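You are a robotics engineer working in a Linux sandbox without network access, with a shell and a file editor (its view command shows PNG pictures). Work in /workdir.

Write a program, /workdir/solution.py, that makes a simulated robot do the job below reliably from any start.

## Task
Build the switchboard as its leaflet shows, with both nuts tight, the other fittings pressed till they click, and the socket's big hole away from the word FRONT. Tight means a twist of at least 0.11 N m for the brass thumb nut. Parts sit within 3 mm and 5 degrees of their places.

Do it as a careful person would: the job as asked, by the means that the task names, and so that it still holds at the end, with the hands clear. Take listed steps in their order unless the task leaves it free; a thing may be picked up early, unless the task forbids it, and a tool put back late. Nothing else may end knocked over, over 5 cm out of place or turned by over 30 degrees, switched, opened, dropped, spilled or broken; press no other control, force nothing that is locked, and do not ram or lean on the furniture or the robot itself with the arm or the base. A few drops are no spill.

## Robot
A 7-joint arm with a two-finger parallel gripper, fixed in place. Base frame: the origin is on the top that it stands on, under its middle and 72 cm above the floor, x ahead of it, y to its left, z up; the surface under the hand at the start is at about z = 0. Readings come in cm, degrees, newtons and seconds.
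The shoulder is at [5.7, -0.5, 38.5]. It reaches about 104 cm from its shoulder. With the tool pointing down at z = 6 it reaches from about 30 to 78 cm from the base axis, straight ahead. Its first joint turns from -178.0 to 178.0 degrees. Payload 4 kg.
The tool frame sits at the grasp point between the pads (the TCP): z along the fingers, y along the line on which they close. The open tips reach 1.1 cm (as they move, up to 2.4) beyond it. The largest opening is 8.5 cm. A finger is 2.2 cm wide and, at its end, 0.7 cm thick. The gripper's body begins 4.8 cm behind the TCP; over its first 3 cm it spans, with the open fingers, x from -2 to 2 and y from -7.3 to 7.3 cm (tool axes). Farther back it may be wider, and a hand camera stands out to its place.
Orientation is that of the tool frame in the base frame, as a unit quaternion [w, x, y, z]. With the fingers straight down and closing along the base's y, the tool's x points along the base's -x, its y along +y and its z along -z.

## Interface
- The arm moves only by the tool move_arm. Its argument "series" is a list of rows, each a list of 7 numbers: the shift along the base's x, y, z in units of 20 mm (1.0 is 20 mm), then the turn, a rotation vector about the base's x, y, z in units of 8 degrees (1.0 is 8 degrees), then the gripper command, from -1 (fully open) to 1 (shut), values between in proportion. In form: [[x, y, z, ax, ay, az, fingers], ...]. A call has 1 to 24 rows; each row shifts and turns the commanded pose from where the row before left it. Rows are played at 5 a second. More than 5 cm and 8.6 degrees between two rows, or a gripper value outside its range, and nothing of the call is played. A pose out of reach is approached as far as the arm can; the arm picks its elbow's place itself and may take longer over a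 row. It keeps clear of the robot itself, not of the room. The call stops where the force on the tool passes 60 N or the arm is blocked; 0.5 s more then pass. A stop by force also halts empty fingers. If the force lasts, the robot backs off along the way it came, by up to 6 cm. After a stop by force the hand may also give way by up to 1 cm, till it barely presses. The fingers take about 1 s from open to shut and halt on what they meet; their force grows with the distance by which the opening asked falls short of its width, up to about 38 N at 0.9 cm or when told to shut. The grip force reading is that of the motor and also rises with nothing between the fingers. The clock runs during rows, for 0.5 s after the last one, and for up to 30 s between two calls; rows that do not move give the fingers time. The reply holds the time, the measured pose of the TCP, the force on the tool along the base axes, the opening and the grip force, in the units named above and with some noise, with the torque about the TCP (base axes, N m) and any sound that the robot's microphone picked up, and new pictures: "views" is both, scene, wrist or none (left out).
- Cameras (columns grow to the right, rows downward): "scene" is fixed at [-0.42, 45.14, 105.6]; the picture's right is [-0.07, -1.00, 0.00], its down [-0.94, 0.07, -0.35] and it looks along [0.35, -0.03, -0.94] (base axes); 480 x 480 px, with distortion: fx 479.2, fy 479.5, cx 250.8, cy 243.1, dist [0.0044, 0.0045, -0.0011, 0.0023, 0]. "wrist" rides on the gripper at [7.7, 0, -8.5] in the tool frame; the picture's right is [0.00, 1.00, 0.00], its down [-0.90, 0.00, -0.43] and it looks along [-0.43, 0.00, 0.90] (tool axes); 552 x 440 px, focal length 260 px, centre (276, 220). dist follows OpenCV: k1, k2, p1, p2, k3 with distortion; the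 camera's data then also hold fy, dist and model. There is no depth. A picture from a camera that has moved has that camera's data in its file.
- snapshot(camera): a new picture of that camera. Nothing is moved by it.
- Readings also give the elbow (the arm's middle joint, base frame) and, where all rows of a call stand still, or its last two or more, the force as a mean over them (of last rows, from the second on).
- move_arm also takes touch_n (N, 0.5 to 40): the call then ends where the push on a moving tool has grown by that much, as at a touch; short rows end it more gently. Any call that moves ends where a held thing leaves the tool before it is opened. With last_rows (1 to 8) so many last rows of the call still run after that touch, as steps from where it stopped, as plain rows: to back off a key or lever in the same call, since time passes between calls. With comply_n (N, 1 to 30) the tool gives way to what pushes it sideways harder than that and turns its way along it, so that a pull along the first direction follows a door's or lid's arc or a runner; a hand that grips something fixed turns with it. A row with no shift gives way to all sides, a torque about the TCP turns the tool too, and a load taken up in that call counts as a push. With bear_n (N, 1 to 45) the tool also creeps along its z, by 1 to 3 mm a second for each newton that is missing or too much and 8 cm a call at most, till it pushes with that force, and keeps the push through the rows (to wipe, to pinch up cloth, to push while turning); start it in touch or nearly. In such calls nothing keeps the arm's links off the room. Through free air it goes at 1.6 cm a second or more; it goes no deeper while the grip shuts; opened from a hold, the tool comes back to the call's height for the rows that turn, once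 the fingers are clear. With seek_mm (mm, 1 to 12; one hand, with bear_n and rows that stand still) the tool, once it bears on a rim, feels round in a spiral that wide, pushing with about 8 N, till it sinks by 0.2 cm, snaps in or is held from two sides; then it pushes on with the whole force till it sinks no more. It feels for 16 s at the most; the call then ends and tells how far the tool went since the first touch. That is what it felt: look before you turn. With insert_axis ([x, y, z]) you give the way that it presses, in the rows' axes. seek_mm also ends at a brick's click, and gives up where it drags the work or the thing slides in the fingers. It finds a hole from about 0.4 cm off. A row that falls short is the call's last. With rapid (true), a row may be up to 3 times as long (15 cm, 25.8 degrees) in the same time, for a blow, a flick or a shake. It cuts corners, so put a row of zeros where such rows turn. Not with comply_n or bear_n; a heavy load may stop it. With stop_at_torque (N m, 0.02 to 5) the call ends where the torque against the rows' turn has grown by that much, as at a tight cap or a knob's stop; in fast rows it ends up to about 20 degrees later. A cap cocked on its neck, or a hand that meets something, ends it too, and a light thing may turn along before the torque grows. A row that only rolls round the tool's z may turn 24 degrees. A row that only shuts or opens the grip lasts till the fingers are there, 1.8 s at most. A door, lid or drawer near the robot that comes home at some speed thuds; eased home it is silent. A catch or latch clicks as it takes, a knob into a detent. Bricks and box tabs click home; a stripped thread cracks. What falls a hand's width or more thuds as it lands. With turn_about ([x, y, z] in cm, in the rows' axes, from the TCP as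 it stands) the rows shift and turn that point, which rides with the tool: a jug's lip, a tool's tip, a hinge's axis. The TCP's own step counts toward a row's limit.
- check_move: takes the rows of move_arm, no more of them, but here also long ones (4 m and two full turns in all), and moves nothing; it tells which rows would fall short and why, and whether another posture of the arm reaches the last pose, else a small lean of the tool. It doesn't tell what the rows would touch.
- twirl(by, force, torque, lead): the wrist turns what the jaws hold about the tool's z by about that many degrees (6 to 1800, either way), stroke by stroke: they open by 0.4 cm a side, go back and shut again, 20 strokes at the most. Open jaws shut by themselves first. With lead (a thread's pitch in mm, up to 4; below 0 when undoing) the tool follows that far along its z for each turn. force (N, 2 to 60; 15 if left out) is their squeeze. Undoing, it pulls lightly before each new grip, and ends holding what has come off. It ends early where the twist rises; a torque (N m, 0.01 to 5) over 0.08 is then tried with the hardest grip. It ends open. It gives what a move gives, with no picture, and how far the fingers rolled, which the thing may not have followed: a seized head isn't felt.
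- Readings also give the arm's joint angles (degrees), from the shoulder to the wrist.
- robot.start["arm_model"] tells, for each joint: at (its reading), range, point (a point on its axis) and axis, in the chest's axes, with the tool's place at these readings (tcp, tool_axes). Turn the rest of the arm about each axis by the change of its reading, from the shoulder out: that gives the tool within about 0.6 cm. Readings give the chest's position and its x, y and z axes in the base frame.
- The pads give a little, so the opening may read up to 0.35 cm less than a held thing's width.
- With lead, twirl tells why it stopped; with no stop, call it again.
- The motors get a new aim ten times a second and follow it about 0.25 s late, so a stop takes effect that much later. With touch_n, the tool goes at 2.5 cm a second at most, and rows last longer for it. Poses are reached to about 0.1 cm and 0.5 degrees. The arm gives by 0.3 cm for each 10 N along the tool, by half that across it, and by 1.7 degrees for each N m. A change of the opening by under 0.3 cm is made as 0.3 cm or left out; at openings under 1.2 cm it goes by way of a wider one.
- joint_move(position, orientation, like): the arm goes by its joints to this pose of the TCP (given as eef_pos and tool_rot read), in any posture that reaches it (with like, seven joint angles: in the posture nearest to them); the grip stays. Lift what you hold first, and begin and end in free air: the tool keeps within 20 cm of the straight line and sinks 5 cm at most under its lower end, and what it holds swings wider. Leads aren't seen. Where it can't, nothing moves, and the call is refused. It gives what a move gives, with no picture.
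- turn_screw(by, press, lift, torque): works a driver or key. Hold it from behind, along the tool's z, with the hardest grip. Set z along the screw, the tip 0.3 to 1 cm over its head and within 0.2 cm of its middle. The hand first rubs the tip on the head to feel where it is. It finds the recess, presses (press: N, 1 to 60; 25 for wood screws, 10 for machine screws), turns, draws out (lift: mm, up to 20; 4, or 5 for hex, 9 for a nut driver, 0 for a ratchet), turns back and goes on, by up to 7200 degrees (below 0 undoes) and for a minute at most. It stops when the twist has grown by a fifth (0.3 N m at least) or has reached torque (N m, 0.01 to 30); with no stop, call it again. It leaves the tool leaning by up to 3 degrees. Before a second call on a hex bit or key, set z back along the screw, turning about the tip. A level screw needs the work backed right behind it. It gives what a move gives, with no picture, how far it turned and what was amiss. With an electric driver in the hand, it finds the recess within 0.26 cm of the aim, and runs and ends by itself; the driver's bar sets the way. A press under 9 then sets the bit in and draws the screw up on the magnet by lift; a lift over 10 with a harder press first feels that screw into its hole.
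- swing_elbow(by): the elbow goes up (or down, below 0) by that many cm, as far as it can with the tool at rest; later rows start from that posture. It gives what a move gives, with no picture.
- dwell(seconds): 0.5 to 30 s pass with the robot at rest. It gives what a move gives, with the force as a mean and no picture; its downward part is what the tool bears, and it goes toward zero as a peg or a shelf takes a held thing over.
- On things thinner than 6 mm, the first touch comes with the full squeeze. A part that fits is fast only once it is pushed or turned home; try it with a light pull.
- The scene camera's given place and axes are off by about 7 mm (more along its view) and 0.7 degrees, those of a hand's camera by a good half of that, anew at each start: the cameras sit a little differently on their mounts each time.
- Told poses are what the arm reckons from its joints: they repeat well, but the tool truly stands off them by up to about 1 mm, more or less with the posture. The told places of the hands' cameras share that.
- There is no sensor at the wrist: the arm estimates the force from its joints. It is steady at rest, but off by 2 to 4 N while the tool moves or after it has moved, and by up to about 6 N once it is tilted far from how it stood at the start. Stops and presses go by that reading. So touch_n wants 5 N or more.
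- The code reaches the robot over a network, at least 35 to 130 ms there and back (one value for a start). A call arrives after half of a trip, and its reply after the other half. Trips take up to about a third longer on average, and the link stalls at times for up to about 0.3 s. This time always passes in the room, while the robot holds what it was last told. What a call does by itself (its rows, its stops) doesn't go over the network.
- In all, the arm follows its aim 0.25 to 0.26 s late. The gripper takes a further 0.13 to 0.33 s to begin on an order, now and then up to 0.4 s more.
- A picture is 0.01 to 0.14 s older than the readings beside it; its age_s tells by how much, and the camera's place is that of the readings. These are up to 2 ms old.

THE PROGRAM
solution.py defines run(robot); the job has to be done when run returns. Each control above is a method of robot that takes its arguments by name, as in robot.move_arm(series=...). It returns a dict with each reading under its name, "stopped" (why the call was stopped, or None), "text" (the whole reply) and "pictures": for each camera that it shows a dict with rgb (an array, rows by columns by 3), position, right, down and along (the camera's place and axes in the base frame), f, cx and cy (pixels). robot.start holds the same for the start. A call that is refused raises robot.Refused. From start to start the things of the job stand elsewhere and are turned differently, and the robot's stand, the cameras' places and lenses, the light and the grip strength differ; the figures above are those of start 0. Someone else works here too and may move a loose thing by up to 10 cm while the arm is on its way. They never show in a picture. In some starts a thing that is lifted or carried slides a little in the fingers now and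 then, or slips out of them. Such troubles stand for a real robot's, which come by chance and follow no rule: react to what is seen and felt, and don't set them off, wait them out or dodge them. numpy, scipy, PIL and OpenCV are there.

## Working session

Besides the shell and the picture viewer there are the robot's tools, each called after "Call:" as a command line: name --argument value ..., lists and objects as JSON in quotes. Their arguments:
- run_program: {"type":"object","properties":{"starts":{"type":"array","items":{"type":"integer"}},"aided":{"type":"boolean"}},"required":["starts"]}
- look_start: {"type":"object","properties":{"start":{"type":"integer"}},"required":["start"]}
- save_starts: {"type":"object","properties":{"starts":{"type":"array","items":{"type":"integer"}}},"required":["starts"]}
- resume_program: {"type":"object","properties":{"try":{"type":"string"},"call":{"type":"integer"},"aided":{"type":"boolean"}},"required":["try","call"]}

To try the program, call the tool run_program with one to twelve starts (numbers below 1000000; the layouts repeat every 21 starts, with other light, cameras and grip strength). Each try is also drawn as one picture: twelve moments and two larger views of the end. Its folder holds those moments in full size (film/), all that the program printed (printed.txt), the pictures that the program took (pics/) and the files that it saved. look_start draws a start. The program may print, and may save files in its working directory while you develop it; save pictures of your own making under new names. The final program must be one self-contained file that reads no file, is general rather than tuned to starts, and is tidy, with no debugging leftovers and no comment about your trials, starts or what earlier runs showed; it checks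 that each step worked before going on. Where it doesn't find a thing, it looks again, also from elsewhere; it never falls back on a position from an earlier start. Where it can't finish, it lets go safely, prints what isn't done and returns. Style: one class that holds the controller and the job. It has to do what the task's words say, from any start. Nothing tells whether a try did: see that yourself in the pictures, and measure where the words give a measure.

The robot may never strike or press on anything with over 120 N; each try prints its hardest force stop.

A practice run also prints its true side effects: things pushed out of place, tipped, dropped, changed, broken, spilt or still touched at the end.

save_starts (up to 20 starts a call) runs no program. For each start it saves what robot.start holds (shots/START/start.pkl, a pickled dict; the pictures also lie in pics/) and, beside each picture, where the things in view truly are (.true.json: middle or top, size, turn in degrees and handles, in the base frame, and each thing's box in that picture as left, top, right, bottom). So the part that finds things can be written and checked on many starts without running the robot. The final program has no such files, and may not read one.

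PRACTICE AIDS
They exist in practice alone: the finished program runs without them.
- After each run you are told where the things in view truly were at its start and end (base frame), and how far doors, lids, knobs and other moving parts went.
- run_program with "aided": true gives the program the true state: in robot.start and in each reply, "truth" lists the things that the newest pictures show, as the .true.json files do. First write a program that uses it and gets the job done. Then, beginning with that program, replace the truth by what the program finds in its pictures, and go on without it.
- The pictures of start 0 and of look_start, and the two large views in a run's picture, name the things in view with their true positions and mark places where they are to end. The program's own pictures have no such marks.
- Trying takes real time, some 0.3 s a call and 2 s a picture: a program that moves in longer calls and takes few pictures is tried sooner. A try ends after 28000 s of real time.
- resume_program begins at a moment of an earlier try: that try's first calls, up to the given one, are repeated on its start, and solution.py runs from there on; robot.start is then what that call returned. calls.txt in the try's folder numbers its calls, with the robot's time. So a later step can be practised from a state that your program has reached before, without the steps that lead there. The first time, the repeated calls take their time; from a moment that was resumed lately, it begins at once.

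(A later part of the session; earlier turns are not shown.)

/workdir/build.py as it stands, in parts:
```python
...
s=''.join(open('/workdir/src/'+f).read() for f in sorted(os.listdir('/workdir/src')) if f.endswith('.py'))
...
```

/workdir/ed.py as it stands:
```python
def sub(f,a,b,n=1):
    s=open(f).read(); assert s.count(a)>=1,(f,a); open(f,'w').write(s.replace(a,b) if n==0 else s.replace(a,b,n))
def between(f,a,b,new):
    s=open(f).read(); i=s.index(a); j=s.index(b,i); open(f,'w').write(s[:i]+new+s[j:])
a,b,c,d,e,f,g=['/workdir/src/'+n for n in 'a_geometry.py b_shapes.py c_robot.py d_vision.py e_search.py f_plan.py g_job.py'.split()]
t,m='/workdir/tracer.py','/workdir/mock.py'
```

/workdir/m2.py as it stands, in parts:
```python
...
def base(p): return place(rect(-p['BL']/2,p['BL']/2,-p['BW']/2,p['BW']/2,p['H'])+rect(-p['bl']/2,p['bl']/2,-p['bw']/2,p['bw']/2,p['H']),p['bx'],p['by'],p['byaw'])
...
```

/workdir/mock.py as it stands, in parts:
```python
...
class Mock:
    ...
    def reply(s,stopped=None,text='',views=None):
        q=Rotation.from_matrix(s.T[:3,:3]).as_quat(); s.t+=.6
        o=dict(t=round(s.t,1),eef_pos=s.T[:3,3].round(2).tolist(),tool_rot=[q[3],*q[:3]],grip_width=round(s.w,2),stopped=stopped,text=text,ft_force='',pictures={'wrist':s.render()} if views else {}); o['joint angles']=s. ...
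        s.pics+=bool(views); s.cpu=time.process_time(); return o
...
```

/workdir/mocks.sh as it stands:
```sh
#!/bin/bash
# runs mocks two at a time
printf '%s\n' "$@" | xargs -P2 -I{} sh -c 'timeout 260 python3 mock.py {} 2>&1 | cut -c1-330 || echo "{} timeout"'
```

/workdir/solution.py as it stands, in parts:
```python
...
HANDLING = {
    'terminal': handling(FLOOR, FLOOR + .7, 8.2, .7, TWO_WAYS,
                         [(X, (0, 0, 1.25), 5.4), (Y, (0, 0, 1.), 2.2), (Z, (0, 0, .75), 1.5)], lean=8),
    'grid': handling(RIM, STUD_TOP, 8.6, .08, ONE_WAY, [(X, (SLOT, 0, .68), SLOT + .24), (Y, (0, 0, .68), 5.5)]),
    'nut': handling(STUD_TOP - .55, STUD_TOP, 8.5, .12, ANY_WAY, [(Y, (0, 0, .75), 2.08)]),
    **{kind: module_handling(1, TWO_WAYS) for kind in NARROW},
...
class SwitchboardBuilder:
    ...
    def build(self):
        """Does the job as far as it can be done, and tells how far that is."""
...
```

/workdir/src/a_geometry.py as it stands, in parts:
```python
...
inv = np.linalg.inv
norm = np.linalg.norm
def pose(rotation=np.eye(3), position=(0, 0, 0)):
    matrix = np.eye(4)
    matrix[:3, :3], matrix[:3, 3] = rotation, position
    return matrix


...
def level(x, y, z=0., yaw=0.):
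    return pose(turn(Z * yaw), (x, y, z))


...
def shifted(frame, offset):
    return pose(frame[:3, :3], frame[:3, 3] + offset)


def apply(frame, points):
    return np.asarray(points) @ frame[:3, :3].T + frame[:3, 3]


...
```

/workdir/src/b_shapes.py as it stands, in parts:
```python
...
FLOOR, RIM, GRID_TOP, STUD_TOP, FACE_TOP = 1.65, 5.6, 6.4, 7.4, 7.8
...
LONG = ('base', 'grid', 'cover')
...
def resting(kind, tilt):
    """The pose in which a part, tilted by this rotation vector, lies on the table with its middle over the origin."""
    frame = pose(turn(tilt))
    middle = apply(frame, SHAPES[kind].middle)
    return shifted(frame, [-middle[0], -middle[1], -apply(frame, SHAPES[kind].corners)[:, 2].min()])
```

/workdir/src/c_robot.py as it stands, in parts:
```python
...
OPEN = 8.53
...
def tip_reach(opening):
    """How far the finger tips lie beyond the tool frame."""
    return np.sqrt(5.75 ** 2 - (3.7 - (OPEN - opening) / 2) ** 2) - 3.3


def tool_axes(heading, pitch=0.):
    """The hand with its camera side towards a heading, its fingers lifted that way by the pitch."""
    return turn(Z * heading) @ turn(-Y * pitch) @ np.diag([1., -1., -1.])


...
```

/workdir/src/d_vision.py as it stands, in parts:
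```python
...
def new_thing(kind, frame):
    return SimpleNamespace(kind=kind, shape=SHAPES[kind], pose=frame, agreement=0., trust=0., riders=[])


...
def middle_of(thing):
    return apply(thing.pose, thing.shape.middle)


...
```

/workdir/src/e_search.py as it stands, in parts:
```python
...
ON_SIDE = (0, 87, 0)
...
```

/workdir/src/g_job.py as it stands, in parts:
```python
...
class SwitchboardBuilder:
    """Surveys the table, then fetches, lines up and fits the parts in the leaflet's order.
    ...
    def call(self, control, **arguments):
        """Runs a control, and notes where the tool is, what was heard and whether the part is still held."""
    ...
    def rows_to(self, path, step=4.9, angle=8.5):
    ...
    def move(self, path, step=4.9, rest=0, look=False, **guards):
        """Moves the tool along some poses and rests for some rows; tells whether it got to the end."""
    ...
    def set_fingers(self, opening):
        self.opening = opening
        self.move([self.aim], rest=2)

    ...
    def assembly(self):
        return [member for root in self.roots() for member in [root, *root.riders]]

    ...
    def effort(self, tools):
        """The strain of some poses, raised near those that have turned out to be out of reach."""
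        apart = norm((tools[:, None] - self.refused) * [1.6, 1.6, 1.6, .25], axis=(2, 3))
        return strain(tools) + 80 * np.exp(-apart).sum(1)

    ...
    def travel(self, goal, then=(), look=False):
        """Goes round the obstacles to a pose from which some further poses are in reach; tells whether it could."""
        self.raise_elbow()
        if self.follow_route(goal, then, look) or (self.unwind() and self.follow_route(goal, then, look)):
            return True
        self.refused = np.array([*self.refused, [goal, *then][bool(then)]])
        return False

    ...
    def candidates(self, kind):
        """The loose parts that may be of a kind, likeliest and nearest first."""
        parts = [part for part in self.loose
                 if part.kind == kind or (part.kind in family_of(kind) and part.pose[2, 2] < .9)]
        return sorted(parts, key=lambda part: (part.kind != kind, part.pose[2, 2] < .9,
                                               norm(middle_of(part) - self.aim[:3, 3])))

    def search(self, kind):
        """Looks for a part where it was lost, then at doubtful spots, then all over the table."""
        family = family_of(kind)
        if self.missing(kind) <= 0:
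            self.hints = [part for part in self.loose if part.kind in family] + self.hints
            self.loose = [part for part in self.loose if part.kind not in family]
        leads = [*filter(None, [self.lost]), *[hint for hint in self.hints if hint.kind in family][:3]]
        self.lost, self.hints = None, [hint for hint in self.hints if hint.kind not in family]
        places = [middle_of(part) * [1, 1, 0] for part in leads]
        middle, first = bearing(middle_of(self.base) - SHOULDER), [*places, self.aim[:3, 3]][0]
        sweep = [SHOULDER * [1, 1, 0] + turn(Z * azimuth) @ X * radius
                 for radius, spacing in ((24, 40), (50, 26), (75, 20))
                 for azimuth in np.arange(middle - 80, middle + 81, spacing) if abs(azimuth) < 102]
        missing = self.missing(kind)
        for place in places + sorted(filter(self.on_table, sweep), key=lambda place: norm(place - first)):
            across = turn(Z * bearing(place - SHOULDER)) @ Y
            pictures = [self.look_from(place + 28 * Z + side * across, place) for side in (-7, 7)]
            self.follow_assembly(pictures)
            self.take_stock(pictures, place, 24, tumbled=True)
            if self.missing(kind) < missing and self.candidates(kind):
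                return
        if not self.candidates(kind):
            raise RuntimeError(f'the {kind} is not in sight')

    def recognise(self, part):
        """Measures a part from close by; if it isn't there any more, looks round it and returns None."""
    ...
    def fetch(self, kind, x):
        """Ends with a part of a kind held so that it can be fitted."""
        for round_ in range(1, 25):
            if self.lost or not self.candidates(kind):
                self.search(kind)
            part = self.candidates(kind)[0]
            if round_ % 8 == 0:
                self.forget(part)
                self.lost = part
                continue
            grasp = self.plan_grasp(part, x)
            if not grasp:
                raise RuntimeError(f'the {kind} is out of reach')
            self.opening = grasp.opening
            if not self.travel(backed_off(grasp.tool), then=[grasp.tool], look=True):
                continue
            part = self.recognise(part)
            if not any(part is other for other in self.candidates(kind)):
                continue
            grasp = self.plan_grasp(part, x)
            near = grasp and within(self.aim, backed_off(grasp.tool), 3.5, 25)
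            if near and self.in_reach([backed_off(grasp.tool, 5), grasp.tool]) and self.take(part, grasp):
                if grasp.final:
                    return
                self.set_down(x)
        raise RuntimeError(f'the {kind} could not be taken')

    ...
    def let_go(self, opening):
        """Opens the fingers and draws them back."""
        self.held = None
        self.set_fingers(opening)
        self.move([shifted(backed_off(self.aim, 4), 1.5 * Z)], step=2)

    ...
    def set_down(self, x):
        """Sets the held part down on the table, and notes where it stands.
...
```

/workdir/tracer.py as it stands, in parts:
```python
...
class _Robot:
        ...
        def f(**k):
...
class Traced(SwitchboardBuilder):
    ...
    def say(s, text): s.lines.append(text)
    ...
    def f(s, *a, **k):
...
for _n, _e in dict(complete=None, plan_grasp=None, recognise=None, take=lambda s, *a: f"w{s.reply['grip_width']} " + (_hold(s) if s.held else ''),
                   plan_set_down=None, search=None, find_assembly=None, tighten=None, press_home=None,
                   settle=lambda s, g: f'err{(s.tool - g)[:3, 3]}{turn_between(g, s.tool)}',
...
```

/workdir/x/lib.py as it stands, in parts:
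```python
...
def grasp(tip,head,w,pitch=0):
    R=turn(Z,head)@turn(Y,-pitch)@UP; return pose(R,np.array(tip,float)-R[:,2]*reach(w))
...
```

```bash
cd /workdir; cat sl.py; python3 sl.py 02 | cut -c1-200; python3 sl.py 03 | cut -c1-200
```

```text
import pickle, glob, sys, re, numpy as np
for run in sorted(sum([glob.glob(f'runs/{p}*') for p in sys.argv[1:]], [])):
    try: L = pickle.load(open(run + '/calls.pkl', 'rb'))
    except Exception: continue
    tr = open(run + '/trace.txt').read()
    for q in re.finditer(r'!! #(\d+) t(\d+) \w+: the (\w+) slipped', tr):
        n = int(q[1]) - 1; name, k, o = L[n]
        j = n
        while not (L[j][0] == 'move_arm' and L[j][1]['series'][0][6] < .9): j -= 1
        base = [t for _, _, oo in L[:n] for t in oo.get('truth') or [] if t['name'] == 'switchboard base']
        if not base: continue
        b = base[-1]; yaw = np.radians(b.get('turn', b.get('yaw', 0)))
        d = np.array(o['eef_pos'][:2]) - b['centre'][:2]
        loc = np.array([d @ [np.cos(yaw), np.sin(yaw)], d @ [-np.sin(yaw), np.cos(yaw)]])
        p0 = np.array(L[j + 1][2]['eef_pos']); t0 = L[j + 1][2]['t']
        print(run[5:], q[3], 'call', n + 1, 'since grip %.1fs' % (o['t'] - t0), 'calls', n - j - 1, 'dist %.0f' % np.linalg.norm(np.array(o['eef_pos']) - p0), 'z', o['eef_pos'][2], 'loc', loc.round(0), (o['stopped'] or '')[:30])
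021_start0 grid call 42 since grip 1.2s calls 1 dist 3 z 5.85 loc [  5. -10.] stopped in row 3: the held thi
021_start0 nut call 68 since grip 1.4s calls 1 dist 3 z 6.07 loc [22. -8.] stopped in row 3: the held thi
024_start1 grid call 42 since grip 3.1s calls 3 dist 11 z 11.45 loc [ 2. -6.] stopped in row 5: the held thi
024_start1 nut call 100 since grip 3.2s calls 3 dist 10 z 10.6 loc [ 3. -9.] stopped in row 5: the held thi
024_start1 indicator call 327 since grip 20.8s calls 7 dist 32 z 10.1 loc [  3. -12.] stopped in row 8: the held thi
024_start3 indicator call 251 since grip 16.9s calls 9 dist 30 z 14.41 loc [ -1. -13.] stopped in row 13: the held th
024_start6 rocker call 128 since grip 5.1s calls 3 dist 13 z 13.02 loc [13. 14.] stopped in row 9: the held thi
024_start7 nut call 78 since grip 2.6s calls 3 dist 3 z 5.95 loc [-27.  -4.] stopped in row 1: the held thi
027_start10 grid call 51 since grip 4.8s calls 3 dist 14 z 11.25 loc [2. 1.] stopped in row 12: the held th
027_start10 nut call 98 since grip 1.3s calls 1 dist 3 z 5.94 loc [22. -3.] stopped in row 3: the held thi
027_start11 grid call 43 since grip 2.4s calls 3 dist 3 z 5.98 loc [  3. -10.] stopped in row 1: the held thi
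027_start11 regulator call 227 since grip 4.3s calls 3 dist 28 z 6.59 loc [-29. -12.] stopped in row 8: the held thi
027_start14 rocker call 119 since grip 7.0s calls 3 dist 17 z 14.22 loc [-3. -7.] stopped in row 23: the held th
027_start16 rocker call 179 since grip 4.4s calls 3 dist 28 z 16.36 loc [-9. -3.] stopped in row 10: the held th
027_start16 rocker call 207 since grip 3.6s calls 3 dist 10 z 8.86 loc [-34.  -7.] stopped in row 5: the held thi
027_start16 charger call 340 since grip 3.8s calls 3 dist 13 z 5.11 loc [-19. -15.] stopped in row 4: the held thi
027_start16 knob call 399 since grip 1.5s calls 1 dist 3 z 6.2 loc [-19.   7.] stopped in row 3: the held thi
027_start5 rocker call 168 since grip 7.8s calls 3 dist 28 z 13.41 loc [  9. -14.] stopped in row 24: the held th
028_start10 rocker call 167 since grip 4.9s calls 3 dist 6 z 5.43 loc [-38.  -8.] stopped in row 7: the held thi
028_start10 rocker call 181 since grip 5.8s calls 3 dist 7 z 9.0 loc [-35. -11.] stopped in row 15: the held th
028_start66 rocker call 195 since grip 1.4s calls 1 dist 3 z 7.87 loc [-21. -19.] stopped in row 3: the held thi
028_start75 grid call 41 since grip 4.3s calls 3 dist 11 z 13.02 loc [-1. -7.] stopped in row 6: the held thi
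029_start100 rocker call 127 since grip 3.5s calls 3 dist 8 z 9.97 loc [ 11. -20.] stopped in row 7: the held thi
029_start100 rocker call 155 since grip 7.0s calls 3 dist 26 z 14.2 loc [-6. -3.] stopped in row 24: the held th
029_start100 socket call 340 since grip 3.5s calls 3 dist 13 z 17.46 loc [ -4. -22.] stopped in row 6: the held thi
029_start103 nut call 88 since grip 1.4s calls 1 dist 3 z 6.03 loc [ 13. -10.] stopped in row 3: the held thi
029_start75 rocker call 135 since grip 4.1s calls 3 dist 11 z 12.67 loc [-26.   2.] stopped in row 9: the held thi
029_start75 rocker call 164 since grip 3.2s calls 3 dist 9 z 12.35 loc [-28.  -4.] stopped in row 5: the held thi
029_start89 cover call 292 since grip 4.1s calls 3 dist 16 z 15.06 loc [-1.  4.] stopped in row 8: the held thi
029_start97 rocker call 135 since grip 17.5s calls 6 dist 61 z 11.18 loc [-26. -17.] stopped in row 19: the held th
029_start98 rocker call 130 since grip 6.1s calls 3 dist 11 z 13.24 loc [  3. -12.] stopped in row 19: the held th
030_start107 nut call 81 since grip 2.3s calls 3 dist 3 z 5.92 loc [-27.  -4.] stopped in row 1: the held thi
030_start107 regulator call 214 since grip 4.0s calls 3 dist 20 z 13.55 loc [-27.  -7.] stopped in row 8: the held thi
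030_start107 regulator call 227 since grip 3.6s calls 3 dist 11 z 12.39 loc [-27.  -6.] stopped in row 6: the held thi
031_start124 terminal call 38 since grip 3.7s calls 3 dist 9 z 11.03 loc [21. 20.] stopped in row 4: the held thi
031_start124 rocker call 229 since grip 4.4s calls 3 dist 19 z 14.31 loc [-13. -10.] stopped in row 10: the held th
031_start124 indicator call 365 since grip 166.6s calls 74 dist 59 z 28.01 loc [ 72. -18.] stopped in row 18: the held th
031_start125 rocker call 105 since grip 4.2s calls 3 dist 7 z 9.16 loc [ -5. -16.] stopped in row 7: the held thi
032_start130 rocker call 132 since grip 8.6s calls 3 dist 58 z 8.82 loc [-19. -23.] stopped in row 24: the held th
032_start131 socket call 255 since grip 4.7s calls 3 dist 28 z 15.59 loc [-10.   8.] stopped in row 12: the held th
032_start131 charger call 297 since grip 6.2s calls 3 dist 11 z 8.98 loc [-23. -20.] stopped in row 16: the held th
032_start136 charger call 312 since grip 4.8s calls 3 dist 14 z 17.34 loc [-0. -9.] stopped in row 11: the held th
```

```bash
cd /workdir; cat src/f_plan.py; cat src/b_shapes.py
```

```text
# ---------------------------------------------------------------------------------------------
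# The room for the hand. For each of some heights, a map tells over which cells of the table a
# camera has looked through to bare wood; above such a ray nothing stands.

CELL, MAP_CENTRE, MAP_RADIUS = .5, np.array([30., 5.]), 100
MAP_CELLS = np.dstack(np.meshgrid(*[np.arange(-MAP_RADIUS, MAP_RADIUS + CELL / 2, CELL)] * 2)) + MAP_CENTRE
HEIGHTS = np.array([0, 1, 2, 3, 4.5, 6, 8, 10, 12, 15, 18, 22, 27, 70])


def blank_map():
    """What is taken for granted: near the robot, nothing is higher than a leaflet."""
    free = np.zeros((len(HEIGHTS) - 1, *MAP_CELLS.shape[:2]), np.uint8)
    free[-1] = norm(MAP_CELLS - SHOULDER[:2], axis=2) < 60
    return free


def cell_of(points):
    return (points[..., :2] - MAP_CENTRE + MAP_RADIUS) / CELL


def carve(free, picture, things):
    """Adds to the map what a picture shows; known things count as table, as they are avoided by their shapes."""
    bare = (cv2.blur(FOREIGN[picture.tone], (3, 3)) < .5) | ~unexplained(picture, things, 3)
    _, (view,) = plan_view([picture], [bare & picture.clear], MAP_CENTRE, MAP_RADIUS, 0, CELL)
    view = cv2.medianBlur((view > .5).astype(np.uint8), 3)
    _, labels, stats, _ = cv2.connectedComponentsWithStats(cv2.erode(view, np.ones((5, 5), np.uint8)))
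    large = (stats[:, cv2.CC_STAT_AREA] > 120 / CELL ** 2)[labels] & (labels > 0)
    view &= cv2.dilate(large.astype(np.uint8), np.ones((9, 9), np.uint8))
    eye = picture.camera[:3, 3]
    for index in np.flatnonzero(HEIGHTS[:-1] < eye[2] - 5):
        scale = 1 - HEIGHTS[index] / eye[2]
        free[index:] |= cv2.warpAffine(view, np.c_[np.eye(2) * scale, cell_of(eye) * (1 - scale)], view.shape)


def clear_over_leaflet(free, base):
    """The leaflet behind the base leans away from it, so that the room in front of it grows with the height."""
    x, y, _ = apply(inv(base), np.dstack([MAP_CELLS, np.zeros(free.shape[1:])])).transpose(2, 0, 1)
    leaflet = (np.abs(x) < 42) & (y > 12) & (y < 30) & (cv2.erode(free[-3], np.ones((13, 13), np.uint8)) == 0)
    for index, height in enumerate(HEIGHTS[:-1]):
        shift = base[:2, 1] * .5 * height / CELL
        free[index:] |= cv2.warpAffine(free[0], np.c_[np.eye(2), shift], leaflet.shape) & leaflet


def distances_of(free):
    """For each cell and height, the distance to the nearest cell that may rise above that height."""
    return np.dstack([cv2.distanceTransform(layer, cv2.DIST_L2, 5) * CELL - CELL / 2 for layer in free])


def room_at(points, distances, things):
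    """The distance from each point to the nearest obstacle of the map or known thing."""
    cells = np.clip(np.rint(cell_of(points)).astype(int), 0, len(distances) - 1)
    above = np.maximum(points[..., 2:] - HEIGHTS[1:], 0).astype(np.float32)
    beside = distances[cells[..., 1], cells[..., 0]]
    room = np.sqrt((beside * beside + above * above).min(-1))
    for thing in things:
        shape = thing.shape
        near = norm(points - middle_of(thing), axis=-1) < norm(shape.size) / 2 + 8
        local = apply(inv(thing.pose), points[near])
        boxes = zip(shape.low, shape.high) if thing.kind == 'base' else [(shape.low.min(0), shape.high.max(0))]
        for low, high in boxes:
            room[near] = np.minimum(room[near], norm(local - np.clip(local, low, high), axis=1))
    return room


def part_balls(part, hold):
    """Small balls, in the tool frame, on the outline of a part that is held."""
    shape = part.shape
    spans = [np.linspace(-size / 2, size / 2, 2 + int(size / 4)) for size in shape.size]
    points = apply(hold, np.array(list(product(*spans))) + shape.middle)
    return np.c_[points, np.full(len(points), .2)]


def stand_room(points):
    """The distance from each point to the plate of the robot's stand, less the margin that the robot keeps."""
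    outside = np.maximum(STAND[0] - points, points - STAND[1])
    return norm(np.maximum(outside, 0), axis=-1) + np.minimum(outside.max(-1), 0) - 1.4


def clearance(tools, opening, distances, things, load=np.zeros((0, 4))):
    """For each pose, the least distance of the hand, its load and the forearm from anything but the table."""
    balls = np.vstack([hand_balls(opening), load])
    wrist, elbow = forearm(tools)
    points = np.hstack([carried(tools, balls[:, :3]), *[(wrist + (elbow - wrist) * k)[:, None] for k in (.2, .4, .6)]])
    radii = np.r_[balls[:, 3], 4.7, 4.7, 4.7]
    return np.minimum(room_at(points, distances, things) - radii, 3 * (stand_room(points) - radii)).min(1)


def posture_cost(joints, path, distances):
    """The cost of what the arm's joints do along a path; 50 and more means that it twists up or touches something."""
    angles, places = postures(joints, path)
    elbows = np.array([places[:, 2] + (places[:, 4] - places[:, 2]) * k for k in (0, .25, .5)])
    room = np.minimum(room_at(elbows, distances, []), elbows[..., 2]).min(0) - 6
    low, high = np.minimum(JOINT_COMFORT[0], angles[0] - 4), np.maximum(JOINT_COMFORT[1], angles[0] + 4)
    excess = np.maximum(low - angles, angles - high)
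    return (squeeze_cost(room - min(room[0] - 1, 0), 3).max() + 60 * (excess > 0).any()
            + np.maximum(excess[:, [0, 2, 4, 5, 6]] + 12, 0).max())


def squeeze_cost(room, comfort=1.5):
    """The cost of coming this near to something; 50 and more means touching it."""
    return 6 * np.maximum(comfort - room, 0) + np.maximum(-room, 0) * 60 + 50 * (room < 0)


# ---------------------------------------------------------------------------------------------
# The leaflet, and the ways to take each part

LEAFLET = [('terminal', 0), ('grid', 0), ('nut', -STUD_X), ('nut', STUD_X),
           ('rocker', -4 * SLOT), ('rocker', -3 * SLOT), ('rocker', -2 * SLOT), ('regulator', -.5 * SLOT),
           ('indicator', SLOT), ('socket', 2.5 * SLOT), ('charger', 4 * SLOT), ('cover', 0), ('knob', -.5 * SLOT)]


def handling(seat, mouth, hover, floor, spins, grips, lean=16, presser=0.):
    """How a part is fitted.

    seat, mouth, hover: the heights of its underside when home, when it meets the rim of its place and
    when it is lined up; floor: how far over its underside the finger tips have to stay; spins: the turns
    that leave it the same; grips: (closing axis, point between the pads, width), the first being the one
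    it is fitted with; lean: how far the hand may then lean; presser: the opening that presses it home.
    """
    return SimpleNamespace(seat=seat, mouth=mouth, hover=hover, floor=floor, spins=spins, grips=grips, lean=lean,
                           presser=presser)


def module_handling(slots, spins, presser=0.):
    grips = [(Y, (.35, 0, 3.), 4.5), (X, (0, 0, 3.), slots * (SLOT - .05))] + [(Z, (0, 0, 1.85), 3.7)] * (presser == 0)
    return handling(GRID_TOP - BODY, GRID_TOP, 9.5, 2.45, spins, grips, presser=presser)


ONE_WAY, TWO_WAYS, ANY_WAY = (0,), (0, 180), tuple(range(0, 360, 30))
HANDLING = {
    'terminal': handling(FLOOR, FLOOR + .7, 8.2, .7, TWO_WAYS,
                         [(X, (0, 0, 1.25), 5.4), (Y, (0, 0, 1.), 2.2), (Z, (0, 0, .75), 1.5)], lean=8),
    'grid': handling(RIM, STUD_TOP, 8.6, .08, ONE_WAY, [(X, (SLOT, 0, .68), SLOT + .24), (Y, (0, 0, .68), 5.5)]),
    'nut': handling(STUD_TOP - .55, STUD_TOP, 8.5, .12, ANY_WAY, [(Y, (0, 0, .75), 2.08)]),
    **{kind: module_handling(1, TWO_WAYS) for kind in NARROW},
    'regulator': module_handling(2, TWO_WAYS, presser=2.),
    'socket': module_handling(2, ONE_WAY),
    'cover': handling(GRID_TOP, FACE_TOP, 9.8, .2, TWO_WAYS,
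                      [(Y, (-2.2, 0, 1.), 5.8), (Y, (0, 2.62, 1.), .56), (Y, (0, -2.62, 1.), .56)],
                      lean=8, presser=4.75),
    'knob': handling(FACE_TOP, 8.9, 10., .4, ANY_WAY, [(Y, (0, 0, 1.15), 2.8)]),
}
PITCHES = (0, 8, -8, 16, -16, 24, -24, 33, -33, 42, -42, 50, -50, 58, -58, 66, -66)
STAND_OFF = 7.


def rests_of(kind):
    """The tilts in which a part may be set down, with the quarter turns that they lack to upright."""
    side = 87 if kind in NARROW + WIDE else 90
    lying = [((side, 0, 0), 1), ((-side, 0, 0), 1), ((0, side, 0), 1), ((0, -side, 0), 1), ((180, 0, 0), 2)]
    return [(UPRIGHT, 0)] + lying * (kind not in LONG)


def opening_for(width, skew=0):
    return min(OPEN, width + 1.6 + abs(skew) / 15)


def grasp_pose(point, closing, width, pitch, floor):
    """The tool's pose with a point between its pads and no corner of the finger tips under a floor."""
    down = closing * closing[2] - Z
    along = turn(closing * pitch) @ down / norm(down)
    across = np.cross(closing, along)
    rise, sine, cosine = max(point[2] - floor, .05), abs(across[2]), abs(along[2])
    inset = min(1.1, .5 * rise / (sine + 1e-9))
    depth = min(.8, (rise - inset * sine) / cosine)
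    tips = point + along * depth + across * np.sign(across[2]) * (1.1 - inset)
    return pose(np.c_[across, closing, along], tips - along * tip_reach(width))


def grasps_of(part):
    """The ways to take a part as it lies.

    hold is its pose in the tool frame once gripped; final tells whether it can be fitted so.
    """
    way, grasps = HANDLING[part.kind], []
    skews = (0,) if part.kind in ROUND + LONG else (0, 12, -12)
    for spin, (index, (axis, anchor, width)), sign in product(way.spins, enumerate(way.grips), (1, -1)):
        frame = part.pose @ level(0, 0, 0, spin)
        point, closing = apply(frame, anchor), frame[:3, :3] @ axis * sign
        if abs(closing[2]) > .45 or (part.kind in (*ROUND, 'cover') and sign < 0):
            continue
        lowest = max(apply(frame, part.shape.corners)[:, 2].min(), 0)
        for pitch in PITCHES:
            final = index == 0 and frame[2, 2] > .9 and abs(pitch) <= way.lean
            if final:
                tool = frame @ grasp_pose(np.array(anchor), axis * sign, width, pitch, way.floor)
            else:
                tool = grasp_pose(point, closing, width, pitch, lowest + .12)
            hold = inv(tool) @ frame
            for skew in skews[:1 if final else 3]:
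                skewed = level(*point, skew) @ level(*-point) @ tool if skew else tool
                grasps.append(SimpleNamespace(tool=skewed, hold=hold, width=width, final=final, pitch=pitch, skew=skew,
                                              opening=opening_for(width, skew)))
    return grasps


def pressing_pose(part, axes):
    """The tool's pose, with these axes, in which the lower edge of the finger tips rests on the middle of a part."""
    top = apply(part.pose, Z * (FACE if part.kind == 'regulator' else part.shape.size[2]))
    rise = axes[2, 0]
    offset = np.clip(rise / .14, -1, 1) * .9
    tips = top + axes[:, 0] * offset + Z * (1.1 - abs(offset)) * abs(rise)
    return pose(axes, tips - axes[:, 2] * tip_reach(HANDLING[part.kind].presser))


def backed_off(tool, distance=STAND_OFF):
    return shifted(tool, -distance * tool[:3, 2])


def rest_costs(kind, holds, opening):
    """For each hold and each tilt of rests_of, the cost of setting a part down so."""
    costs = []
    for tilt, quarters in rests_of(kind):
        tools = resting(kind, tilt) @ inv(holds)
        lean = np.degrees(np.arccos(np.clip(-tools[:, 2, 2], -1, 1)))
        possible = (np.abs(tools[:, 2, 1]) < .2) & (lean < 73) & (table_room(tools, opening) > .6)
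        costs.append(np.where(possible, 100 * (1 + quarters) + lean ** 2 / 250, np.inf))
    return np.array(costs).T

# ---------------------------------------------------------------------------------------------
# The shapes of the parts: stacks of upright prisms with a colour each

WOOD, WHITE, DARK, GREY, ORANGE, RED, BRASS, BROWN, ANY = range(9)
SLOT = 2.35
FLOOR, RIM, GRID_TOP, STUD_TOP, FACE_TOP = 1.65, 5.6, 6.4, 7.4, 7.8
STUD_X, NUT_PITCH, NUT_TURNS = 12.4, .07, 6
BODY, FACE = 2.2, 3.6


def block(length, width, bottom, top, colour, x=0., y=0.):
    corners = np.array([[-1, -1], [1, -1], [1, 1], [-1, 1]]) * [length / 2, width / 2] + [x, y]
    return SimpleNamespace(outline=corners, bottom=bottom, top=top, colour=colour)


def disc(diameter, bottom, top, colour, x=0., y=0.):
    sides = 16 if diameter > 1 else 8
    angles = (np.arange(sides) + .5) * 2 * np.pi / sides
    corners = np.c_[np.cos(angles), np.sin(angles)] * diameter / 2 / np.cos(np.pi / sides) ** .7 + [x, y]
    return SimpleNamespace(outline=corners, bottom=bottom, top=top, colour=colour)


def frame_of(length, width, window_length, window_width, bottom, top, colour):
    rail, end = (width - window_width) / 2, (length - window_length) / 2
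    return ([block(end, width, bottom, top, colour, x=side * (length - end) / 2) for side in (-1, 1)]
            + [block(window_length, rail, bottom, top, colour, y=side * (width - rail) / 2) for side in (-1, 1)])


def module(length, colour=WHITE):
    return [block(length - .43, 3.99, 0, BODY, DARK), block(length, 4.48, BODY, FACE, colour)]


def inside(points, low, high):
    return ((points[:, None] > low) & (points[:, None] < high)).all(2).any(1)


def build_shape(solids):
    """The faces, short pieces of edge and bounding boxes of a list of prisms; flat ones are marks."""
    faces, pieces, low, high = [], [], [], []
    for index, solid in enumerate(solids):
        count = len(solid.outline)
        lower, upper = (np.c_[solid.outline, np.full(count, z)] for z in (solid.bottom, solid.top))
        normals = np.cross(np.roll(upper, -1, 0) - upper, Z)
        normals /= norm(normals, axis=1, keepdims=True)
        low.append(lower.min(0))
        high.append(upper.max(0))
        edges = []
        for i, j in zip(range(count), np.roll(range(count), -1)):
            if solid.top == solid.bottom:
                edges.append((upper[i], upper[j], Z, Z, False))
                continue
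            faces.append((np.array([lower[i], lower[j], upper[j], upper[i]]), normals[i], index))
            edges += [(upper[i], upper[j], Z, normals[i], False), (lower[i], lower[j], -Z, normals[i], False),
                      (lower[j], upper[j], normals[i], normals[j], count > 4)]
        faces += [(upper, Z, index)] + [(lower, -Z, index)] * (solid.top > solid.bottom)
        for start, end, first, second, smooth in edges:
            length = norm(end - start)
            cuts = np.linspace(0, 1, 1 + int(np.ceil(length / (.8 if length < 6 else 1.5))))
            along = start + (end - start) * (cuts if count > 4 else .06 + .88 * cuts)[:, None]
            pieces += [(a, b, first, second, smooth, index) for a, b in zip(along, along[1:])]
    low, high = np.array(low), np.array(high)
    start, end, first, second, smooth, owner = map(np.array, zip(*pieces))
    boxy = np.array([len(solid.outline) == 4 for solid in solids])
    covered = [inside((start + end) / 2 + .03 * way, low[boxy], high[boxy])
               for way in (first - second, second - first, first + second)]
    keep = ~(covered[0] | covered[1]) | covered[2]
    return SimpleNamespace(
        normals=np.array([face[1] for face in faces]), face_owner=np.array([face[2] for face in faces]),
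        face_start=np.cumsum([0] + [len(face[0]) for face in faces]), low=low, high=high, boxy=boxy,
        colours=np.array([solid.colour for solid in solids]),
        start=start[keep], end=end[keep], first=first[keep], second=second[keep], smooth=smooth[keep],
        owner=owner[keep], middle=(low.min(0) + high.max(0)) / 2, size=high.max(0) - low.min(0),
        corners=np.vstack([face[0] for face in faces]))


SOLIDS = {
    'base': [block(32, 8.4, 0, 1.2, ANY), block(21.9, 4.8, 1.2, FLOOR, WHITE),
             *frame_of(28.2, 5.6, 21.9, 4.8, 1.2, RIM, WHITE),
             *[disc(.42, RIM, STUD_TOP, ANY, x=x) for x in (-STUD_X, STUD_X)]],
    'grid': [*frame_of(28, 5.5, 9 * SLOT - .24, 4.06, 0, .8, GREY),
             *[block(.24, 4.06, 0, .8, GREY, x=(bar - 4.5) * SLOT) for bar in (1, 2, 3, 5, 6, 8)],
             *[disc(.6, .8, .8, DARK, x=x) for x in (-STUD_X, STUD_X)]],
    'cover': frame_of(28.6, 5.8, 21.26, 4.68, 0, 1.3, BROWN),
    'terminal': [block(5.4, 2.2, 0, 1.5, ORANGE),
                 *[disc(.69, 1.5, 1.5, BRASS, x, y) for x in (-1.8, 0, 1.8) for y in (-.55, .55)]],
    'nut': [disc(2.08, 0, .9, BRASS), disc(.52, .9, .9, DARK)],
    'rocker': [*module(2.23), block(1.8, 3.8, FACE, 3.83, WHITE)],
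    'indicator': [*module(2.23), block(1.33, 2.74, FACE, 3.72, RED)],
    'charger': [*module(2.23, DARK), *[block(length, width, FACE, FACE, colour, y=y) for y in (-.86, .86)
                                       for length, width, colour in ((1.5, .64, ANY), (1.22, .4, DARK))]],
    'regulator': [*module(4.59), disc(.55, FACE, 4.7, ANY),
                  *[disc(.24, FACE, FACE, DARK, 1.87 * np.cos(a), 1.87 * np.sin(a)) for a in np.arange(8) * np.pi / 4]],
    'socket': [*module(4.59), disc(.72, FACE, FACE, DARK, 0, 1.1),
               *[disc(.55, FACE, FACE, DARK, x, -.7) for x in (-.95, .95)]],
    'knob': [disc(2.66, 0, 1.5, GREY)],
}
SHAPES = {kind: build_shape(solids) for kind, solids in SOLIDS.items()}
ROUND = ('nut', 'knob')
LONG = ('base', 'grid', 'cover')
NARROW = ('rocker', 'indicator', 'charger')
WIDE = ('regulator', 'socket')
SHALLOW = ('terminal', 'cover', 'knob')


def family_of(kind):
    """The kinds that look like this one unless their faces show."""
    return next((family for family in (('rocker', 'indicator'), WIDE) if kind in family), (kind,))


@lru_cache(None)
def resting(kind, tilt):
    """The pose in which a part, tilted by this rotation vector, lies on the table with its middle over the origin."""
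    frame = pose(turn(tilt))
    middle = apply(frame, SHAPES[kind].middle)
    return shifted(frame, [-middle[0], -middle[1], -apply(frame, SHAPES[kind].corners)[:, 2].min()])
```

```bash
cd /workdir; cat build.py; cat > e47.py <<'EOF'
from ed import *
sub(g, '''    def search(self, kind):
        """Looks for a part where it was lost, then at doubtful spots, then all over the table."""''',
'''    def search(self, kind, x):
        """Looks for a part where it was lost, at doubtful spots, all over the table and last on the assembly."""''')
sub(g, '''                return
        if not self.candidates(kind):
            raise RuntimeError(f'the {kind} is not in sight')
''', '''                return
        if kind not in LONG and self.comb_assembly(kind, first):
            self.set_down(x)
        if not self.candidates(kind):
            raise RuntimeError(f'the {kind} is not in sight')

    def comb_assembly(self, kind, near):
        """Closes the fingers all along the top of the assembly; tells whether they have caught a part lying on it."""
        frame = self.base.pose
        boxes = [apply(inv(frame) @ thing.pose, thing.shape.corners) for thing in self.assembly()[1:]]
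        for x in sorted(range(-10, 11, 2), key=lambda x: norm(apply(frame, X * x) - near)):
            top = max([RIM] + [box[:, 2].max() for box in boxes if box[:, 0].min() - 1.3 < x < box[:, 0].max() + 1.3])
            rest = frame @ level(x, 0, top)
            tools = np.array([rest @ pose(tool_axes(heading), Z * (tip_reach(0) + .3)) for heading in (0, 180)])
            tool = tools[self.effort(tools).argmin()]
            self.opening = OPEN
            if self.travel(shifted(tool, 5 * Z), then=[tool]) and self.move([tool], step=.5, touch_n=10):
                self.set_fingers(0)
                if self.reply['grip_width'] > 1:
                    self.held = new_thing(kind, rest)
                    self.grasp = SimpleNamespace(hold=inv(tool) @ rest, width=self.reply['grip_width'])
                    return self.move([shifted(tool, 5 * Z)], step=.5)
            self.let_go(OPEN)
        return False
''')
sub(g, "                self.search(kind)\n", "                self.search(kind, x)\n")
sub(t, "plan_set_down=None, search=None,", "plan_set_down=None, search=None, comb_assembly=None,")
open(t, 'a').write('''if DROPS:
    _move = SwitchboardBuilder.move
    def _dropping(s, path, step=4.9, rest=0, look=False, **guards):
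        if not hasattr(s, 'rng'): s.rng, s.dropped = np.random.default_rng(int(s.robot.start['pictures']['wrist']['rgb'].sum())), set()
        if s.held and not np.isscalar(step) and len(s.steps) not in s.dropped and s.held.kind in DROPS and (look or s.rng.random() < .15):
            s.dropped.add(len(s.steps))
            rows = s.rows_to(list(path), step); n = len(rows)
            i = int(n * s.rng.uniform(.02, 1) ** .7); rows = [list(r) for r in rows[:i + 3]] + [[0.] * 7] * 2
            for j in range(i, len(rows)): rows[j] = rows[j][:6] + [float(max(-1, 1 - 2 * (s.grasp.width + 1.5) / OPEN))]
            part = s.held
            for j in range(0, len(rows), 24):
                try: s.call('move_arm', series=rows[j:j + 24])
                except RuntimeError: break
            s.aim = s.tool; s.lost, s.held = part, None
            s.say(f'DROP {part.kind} row {i}/{n} at {apply(inv(s.base.pose), middle_of(part))}')
            raise RuntimeError(f'test drop of the {part.kind}')
        return _move(s, path, step, rest, look, **guards)
    Traced.move = _dropping
    _persist = SwitchboardBuilder.persist
    def _skipping(s, task, *a):
        global ATTEMPTS
        ATTEMPTS = 3; ok = _persist(s, task, *a)
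        if not ok and a: print('FAILED', a); s.say(f'FAILED {a}'); s.lost = None; return a[0] not in ('grid', 'regulator')
        return ok
    Traced.persist = _skipping
''')
EOF
PYTHONPATH=. python3 e47.py
```

```text
"""python3 build.py [final | kinds...]"""
import os,sys
s=''.join(open('/workdir/src/'+f).read() for f in sorted(os.listdir('/workdir/src')) if f.endswith('.py'))
if sys.argv[1:]!=['final']: s+=f'\nONLY = {sys.argv[1:]!r}\n'+open('/workdir/tracer.py').read()
open('/workdir/solution.py','w').write(s); compile(s,'solution.py','exec'); print(len(s.split('\n')),'lines')
```

```bash
cd /workdir; cat > build.py <<'EOF'
"""python3 build.py [final | drops[=kind,kind] | kinds...]"""
import os,sys
s=''.join(open('/workdir/src/'+f).read() for f in sorted(os.listdir('/workdir/src')) if f.endswith('.py'))
A=sys.argv[1:]; D=[a for a in A if a.startswith('drops')]; A=[a for a in A if a not in D]
drops=(repr(D[0][6:].split(',')) if '=' in D[0] else 'list(HANDLING)') if D else '[]'
if A!=['final']: s+=f'\nONLY = {A!r}\nDROPS = {drops}\n'+open('/workdir/tracer.py').read()
open('/workdir/solution.py','w').write(s); compile(s,'solution.py','exec'); print(len(s.split('\n')),'lines')
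EOF
sed -i 's/^if DROPS:/if DROPS:/' tracer.py; python3 build.py; awk 'length>120{print FILENAME": "FNR}' src/*.py; cat > cb.py <<'EOF'
import re
EOF
sed -n 1,200p mock.py | cut -c1-220 | head -150
```

```text
2013 lines
from kin import *
import json
ONLY=[]
exec(open('/workdir/tracer.py').read())
MEAN={c:LOOKS[LOOKS[:,0]==c][0,2:5] for c in range(ANY)}; MEAN[ANY]=np.array([.1,-.03,-.1])
def rgb_of(t): g=t[0]; return np.clip(np.exp([g+t[1],g,g-t[2]])-6,0,255)
def ik(q,G):
    for it in range(6):
        T,J,_=fk(q); er=err(T,G)
        if norm(er)<2e-3: break
        dq=np.degrees(J.T@np.linalg.solve(J@J.T+2e-5*np.eye(6),er)); q=q+dq*min(1,15/np.abs(dq).max())
    return q
class Mock:
    Refused=ZeroDivisionError
    def __init__(s,st,events=()):
        f,s.lens,s.wood,good=pickle.load(open(f'v/fit{st}.pkl','rb')); s.L=pickle.load(open(f,'rb')); s.things=truth(s.L)
        s.T=tool_of(s.L[0]); s.cmd=s.T.copy(); s.w=OPEN; s.t=0; s.held=None; s.start=s.L[0]; s.base=[t for t in s.things if t.kind=='base'][0]
        s.pics=0; s.cpu=time.process_time(); s.comp=0; s.events=list(events); s.rng=np.random.default_rng(1); s.lifts=0; s.warn=[]; s.q=np.array(s.L[0]['joint angles']); s.refusals=0; s.swings=0
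    def render(s):
        k=1.5; cam=s.T@pose(np.array([[0,1,0],[-.9023,0,-.4311],[-.4311,0,.9023]]).T,CAMERA)
        P=SimpleNamespace(inverse=inv(cam@s.lens),focal=260*k,centre=np.array([276,220])*k-.5); H,W=int(440*k),int(552*k)
        im=np.tile(rgb_of(s.wood).astype(np.float32),(H,W,1)); zb=np.zeros((H,W),np.float32)
        extra=new_thing('nut',s.base.pose); extra.shape=build_shape([block(.3,.8,1.2,1.2,DARK,x,-3.4) for x in np.linspace(-1.2,1.2,6)])
        for t in s.things+[extra]:
            sh=t.shape; C=apply(P.inverse@t.pose,sh.corners); px=project(P,apply(t.pose,sh.corners)); N=sh.normals@(P.inverse@t.pose)[:3,:3].T; Nw=sh.normals@t.pose[:3,:3].T
            for i in range(len(N)):
                a,b=sh.face_start[i:i+2]; d=N[i]@C[a]
                if d>=0 or C[a:b,2].min()<1: continue
                lo=np.clip(np.floor(px[a:b].min(0)).astype(int),0,[W,H]); hi=np.clip(np.ceil(px[a:b].max(0)).astype(int)+1,0,[W,H])
                if (hi<=lo).any(): continue
                m=cv2.fillConvexPoly(np.zeros((hi-lo)[::-1],np.uint8),subpixels(px[a:b]-lo),255,cv2.LINE_8,4)>127
                iz=(N[i,0]*(np.arange(lo[0],hi[0])-P.centre[0])/P.focal+(N[i,1]*(np.arange(lo[1],hi[1])-P.centre[1])/P.focal)[:,None]+N[i,2])/d*(1+1e-4*sh.face_owner[i])
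                sl=np.s_[lo[1]:hi[1],lo[0]:hi[0]]; m&=iz>zb[sl]; zb[sl][m]=iz[m]
                im[sl][m]=rgb_of(s.wood+MEAN[sh.colours[sh.face_owner[i]]]+[.1+.45*(Nw[i,2]-1)+.12*Nw[i,0]+.06*Nw[i,1]-.3*(t.kind=='base' and sh.face_owner[i]==1),0,0])
        im=cv2.resize(cv2.GaussianBlur(im,(0,0),.8),(552,440),interpolation=cv2.INTER_AREA)
        return dict(rgb=np.clip(im,0,255).astype(np.uint8),position=cam[:3,3],right=cam[:3,0],down=cam[:3,1],along=cam[:3,2],f=260,cx=276,cy=220)
    def reply(s,stopped=None,text='',views=None):
        q=Rotation.from_matrix(s.T[:3,:3]).as_quat(); s.t+=.6
        o=dict(t=round(s.t,1),eef_pos=s.T[:3,3].round(2).tolist(),tool_rot=[q[3],*q[:3]],grip_width=round(s.w,2),stopped=stopped,text=text,ft_force='',pictures={'wrist':s.render()} if views else {}); o['joint angles']=s.
        s.pics+=bool(views); s.cpu=time.process_time(); return o
    def tick(s): d=time.process_time()-s.cpu; s.t+=d; s.comp+=d
    def step(s,T,r): return pose(turn(np.array(r[3:6])*8)@T[:3,:3],T[:3,3]+np.array(r[:3])*2)
    def arm(s,q,A,B):
        n=1+int(max(np.array(difference(A,B))/(5,9))); r=turn_between(A,B); Q=[]
        for k in range(1,n+1):
            G=pose(turn(r*k/n)@A[:3,:3],A[:3,3]+(B-A)[:3,3]*k/n); q=ik(q,G); Q.append(q)
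        P=fk(q)[2][None,1:]
        bad=(np.abs(Q)>(175,126,175,145,175,117,175)).any() or not 24.3<norm(B[:3,3]-HAND*B[:3,2]-SHOULDER)<73.3
        hb=hand_balls(s.w); sr=lambda B:(stand_room(apply(B,hb[:,:3]))-hb[:,3]).min(); body=sr(B)<min(-.1,sr(A)-.02) or stand_room(P[-1,2])<6
        return Q[-1],'joint at its end' if bad else 'body' if body else ''
    def check_move(s,series):
        s.tick(); T=s.cmd; q=s.q; why=''; assert len(series)<=24
        for r in series: B=s.step(T,r); q,w=s.arm(q,T,B); why=why or w; T=B
        s.cpu=time.process_time(); s.refusals+=bool(why); return dict(text='falls short '+why if why else 'every row is in reach')
    def swing_elbow(s,by):
        s.tick(); s.t+=.7; s.swings+=1
        for _ in range(150):
            P,A,E=links(s.q); J=np.c_[np.cross(A,E[:3,3]-P)/100,A].T; n=np.linalg.svd(J)[2][-1]; g=np.cross(A[:2],P[2]-P[:2])[:,2]@n[:2]
            if abs(g)<2 : break
            s.q=ik(s.q+np.sign(g)*n,s.T)
        return s.reply()
    def support(s,t):
        loc=inv(s.base.pose)@t.pose
        if abs(loc[1,3])<3 and abs(loc[0,3])<14:
            near=min(np.hypot(loc[0,3]-x,loc[1,3]) for k,x in LEAFLET if k==t.kind)
            return (HANDLING[t.kind].seat if near<.22 else HANDLING[t.kind].mouth),near<.22
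        return 0,False
    def settle(s,t):
        z,_=s.support(t)
        if z and _: x=min((x for k,x in LEAFLET if k==t.kind),key=lambda x:abs((inv(s.base.pose)@t.pose)[0,3]-x)); t.pose=s.base.pose@level(x,0,0,0 if t.pose[:3,0]@s.base.pose[:3,0]>0 else 180)
        if z: t.pose[2,3]=z; return
        best=max((resting(t.kind,r) for r,_ in rests_of(t.kind)),key=lambda R:R[2,:3]@t.pose[2,:3]); D=t.pose[:3,:3]@best[:3,:3].T
        t.pose=level(*middle_of(t)[:2],0,bearing(D[:,0]))@best
    def fingers(s,g):
        w=OPEN/2*(1-g)
        if s.held and w>s.w+.1: s.settle(s.held); s.held=None
        if s.held: return
        if w<s.w-.01:
            for t in s.things:
                if t.kind=='base' or norm(middle_of(t)-s.T[:3,3])>16 or getattr(t,'fast',0): continue
                G=np.array(list(product(np.linspace(-1.1,1.1,7),np.arange(-s.w/2,s.w/2,.02),tip_reach(2.5)-np.array([.1,.3,.6,1,2])))); loc=apply(inv(t.pose)@s.T,G)
                hit=inside(loc,t.shape.low,t.shape.high) if t.kind not in ROUND else (norm(loc[:,:2],axis=1)<t.shape.size[0]/2)&(loc[:,2]>0)&(loc[:,2]<t.shape.size[2])
                if hit.any():
                    h=inv(s.T)@t.pose; ys=G[hit,1]; width=np.ptp(ys)+.02
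                    if t.kind not in ROUND:
                        i=np.abs(h[1,:3]).argmax(); v=np.cross(h[:3,i]*np.sign(h[1,i]),Y); c=np.array([0,(ys.max()+ys.min())/2,tip_reach(width)-.5])
                        if norm(v)>.05: width=t.shape.size[i]
                        h=pose(position=c)@pose(turn(np.degrees(v)))@pose(position=-c)@h
                    h[1,3]-=(ys.max()+ys.min())/2; s.held,s.hold,s.w=t,h,width-.02; t.pose=s.T@h; s.lifts+=1; s.carry=0; return
        s.w=w
    def move_arm(s,series,views=None,touch_n=None,bear_n=None,**k):
        s.tick(); assert 1<=len(series)<=24; text=''; stopped=None
        for r in series:
            assert norm(r[:3])<=2.5 and norm(r[3:6])*8<=8.6 and -1<=r[6]<=1,r
            s.t+=max(.2,norm(r[:3])*2/2.5 if touch_n else 0)+(.6 if abs(OPEN/2*(1-r[6])-s.w)>.3 and not s.held and not any(r[:6]) else 0); B=s.step(s.cmd,r); s.q,w=s.arm(s.q,s.T,B); s.cmd=B; s.T=s.cmd.copy(); s.fingers(r
            if w: s.warn.append(w)
            if s.held:
                t=s.held; t.pose=s.T@s.hold; z,ok=s.support(t); pen=z-apply(t.pose,t.shape.corners)[:,2].min(); s.carry+=norm(r[:3])*2
                if ('slip',s.lifts) in s.events and s.carry>10:
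                    t.pose=pose(Rotation.random(random_state=s.lifts).as_matrix() if t.kind not in LONG else t.pose[:3,:3],t.pose[:3,3]); s.settle(t); s.held=None; s.w=0; stopped='the held thing left the tool'; break
                if pen>0:
                    s.T[2,3]+=pen; t.pose=s.T@s.hold
                    if not touch_n and pen>.3: s.warn.append(f'pen {t.kind} {pen:.2f}')
                    if touch_n and pen*22>touch_n:
                        stopped='touch'; s.cmd=s.T.copy()
                        if touch_n>=20 and ok and not getattr(t,'fast',0): text='heard: snap'; t.fast=1
                        break
            if any(r[:6]):
                room=clearance(s.T[None],s.w,np.full((401,401,len(HEIGHTS)-1),99.,np.float32),[t for t in s.things if t is not s.held and t.pose[2,3]<3 and t.kind not in('base','grid','cover','terminal') and norm(middle_
                if room<-.2: s.warn.append(f'hit {s.T[:3,3]} {room:.1f}')
        if views and ('move',s.pics) in s.events:
            t=min(s.things,key=lambda t:norm(middle_of(t)-s.T[:3,3]) if t is not s.held else 99); t.pose=level(*middle_of(t)[:2]+[-4,6],0,25)@level(*-middle_of(t)[:2])@t.pose; s.warn.append('moved '+t.kind)
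        return s.reply(stopped,text,views)
    def twirl(s,**k):
        s.tick(); s.t+=160; t=min((t for t in s.things if t.kind=='nut'),key=lambda t:norm(t.pose[:3,3]-s.T[:3,3])); t.pose[2,3]=6.4; t.fast=1; s.T=shifted(s.T,-.45*Z); d=s.rng.uniform(-200,0)-s.q[4]-s.q[6]; path=np.arra
        for G in path: s.q=ik(s.q,G)
        return {**s.reply('the twist at the wrist rose to the torque asked for'), 'fingers rolled': 2180}
    def joint_move(s,position,orientation,like): s.t+=4; s.warn.append('joint_move'); s.q=ik(ik(np.array(like),s.T),s.T); return s.reply()
ATTEMPTS=2
class Test(Traced):
    k=0
    def say(s,text): s.lines.append(text); s.out.write(text+'\n'); s.out.flush()
    def dump(s): pass
    def picture(s):
        s.k+=1
        if s.k<=8: return pic(s.robot.r.L[s.k],s.lens,s.wood)
        return super().picture()
    def update_map(s,pictures):
        if not hasattr(s,'P0'): s.P0=pictures[:8]
        super().update_map(s.P0)
if __name__=='__main__':
  for a in sys.argv[1:]:
    st,*ev=a.split(','); m=Mock(st,[({'s':'slip','m':'move'}[e[0]],int(e[1:])) for e in ev]); b=Test(m); b.out=open(f'v/trace{st}.txt','w')
    try: b.build()
    except Exception: print(_tb.format_exc())
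    pickle.dump(b.free,open(f'v/free{st}.pkl','wb'))
    print('==',a,f't {m.t:.0f} compute {m.comp:.0f} calls {b.robot.n} pics {m.pics} lifts {m.lifts} refusals {m.refusals} noway {sum("travel() -> False" in l for l in b.lines)} swings {m.swings}',m.warn[:6],[t.kind for t
```

```bash
cd /workdir; python3 - <<'EOF'
s=open('mock.py').read()
s=s.replace("ONLY=[]\n","ONLY=[]; DROPS=list(HANDLING) if 'DROPS' in __import__('os').environ else []\n")
s=s.replace("                if pen>0:\n","""                if ('on',s.lifts) in s.events and s.carry>10:
                    t.pose=s.base.pose@level(3,.5,6.4,20)@resting(t.kind,ON_SIDE); s.held=None; s.w=0; stopped='the held thing left the tool'; break
                if pen>0:
""")
s=s.replace("{'s':'slip','m':'move'}","{'s':'slip','m':'move','a':'on'}")
open('mock.py','w').write(s)
EOF
(./mocks.sh 6,a6 & DROPS=1 ./mocks.sh 12; wait) | tail -30; grep -n "comb" v/trace6.txt
```

```text
Setback: the rocker slipped out of the fingers.
The switchboard is built.
== 6,a6 t 1150 compute 139 calls 437 pics 75 lifts 22 refusals 3 noway 0 swings 16 [] []
312:#197 t717 comb_assembly(rocker, [49.72  9.61  0.  ]) -> True 
```

```bash
cd /workdir; grep -n "DROP\|FAILED\|!!\|comb\|=====" v/trace12.txt | cut -c1-160
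```

```text
25:===== ('terminal', 0) t=40.3
32:DROP terminal row 7/18 at [-13.45  -2.25  11.95]
33:!! #24 t71 travel: test drop of the terminal
315:#153 t317 comb_assembly(terminal, [27.81 17.16  0.  ]) -> False 
316:!! #153 t317 search: the terminal is not in sight
576:#273 t539 comb_assembly(terminal, [30.81 -6.33 13.82]) -> False 
577:!! #273 t539 search: the terminal is not in sight
835:#391 t769 comb_assembly(terminal, [30.26 13.78 13.82]) -> False 
836:!! #391 t769 search: the terminal is not in sight
1096:#511 t991 comb_assembly(terminal, [30.81 -6.33 13.82]) -> False 
1097:!! #511 t991 search: the terminal is not in sight
1355:#629 t1219 comb_assembly(terminal, [30.26 13.8  13.82]) -> False 
1356:!! #629 t1219 search: the terminal is not in sight
```

```bash
cd /workdir; python3 build.py drops
```

```text
2013 lines
```

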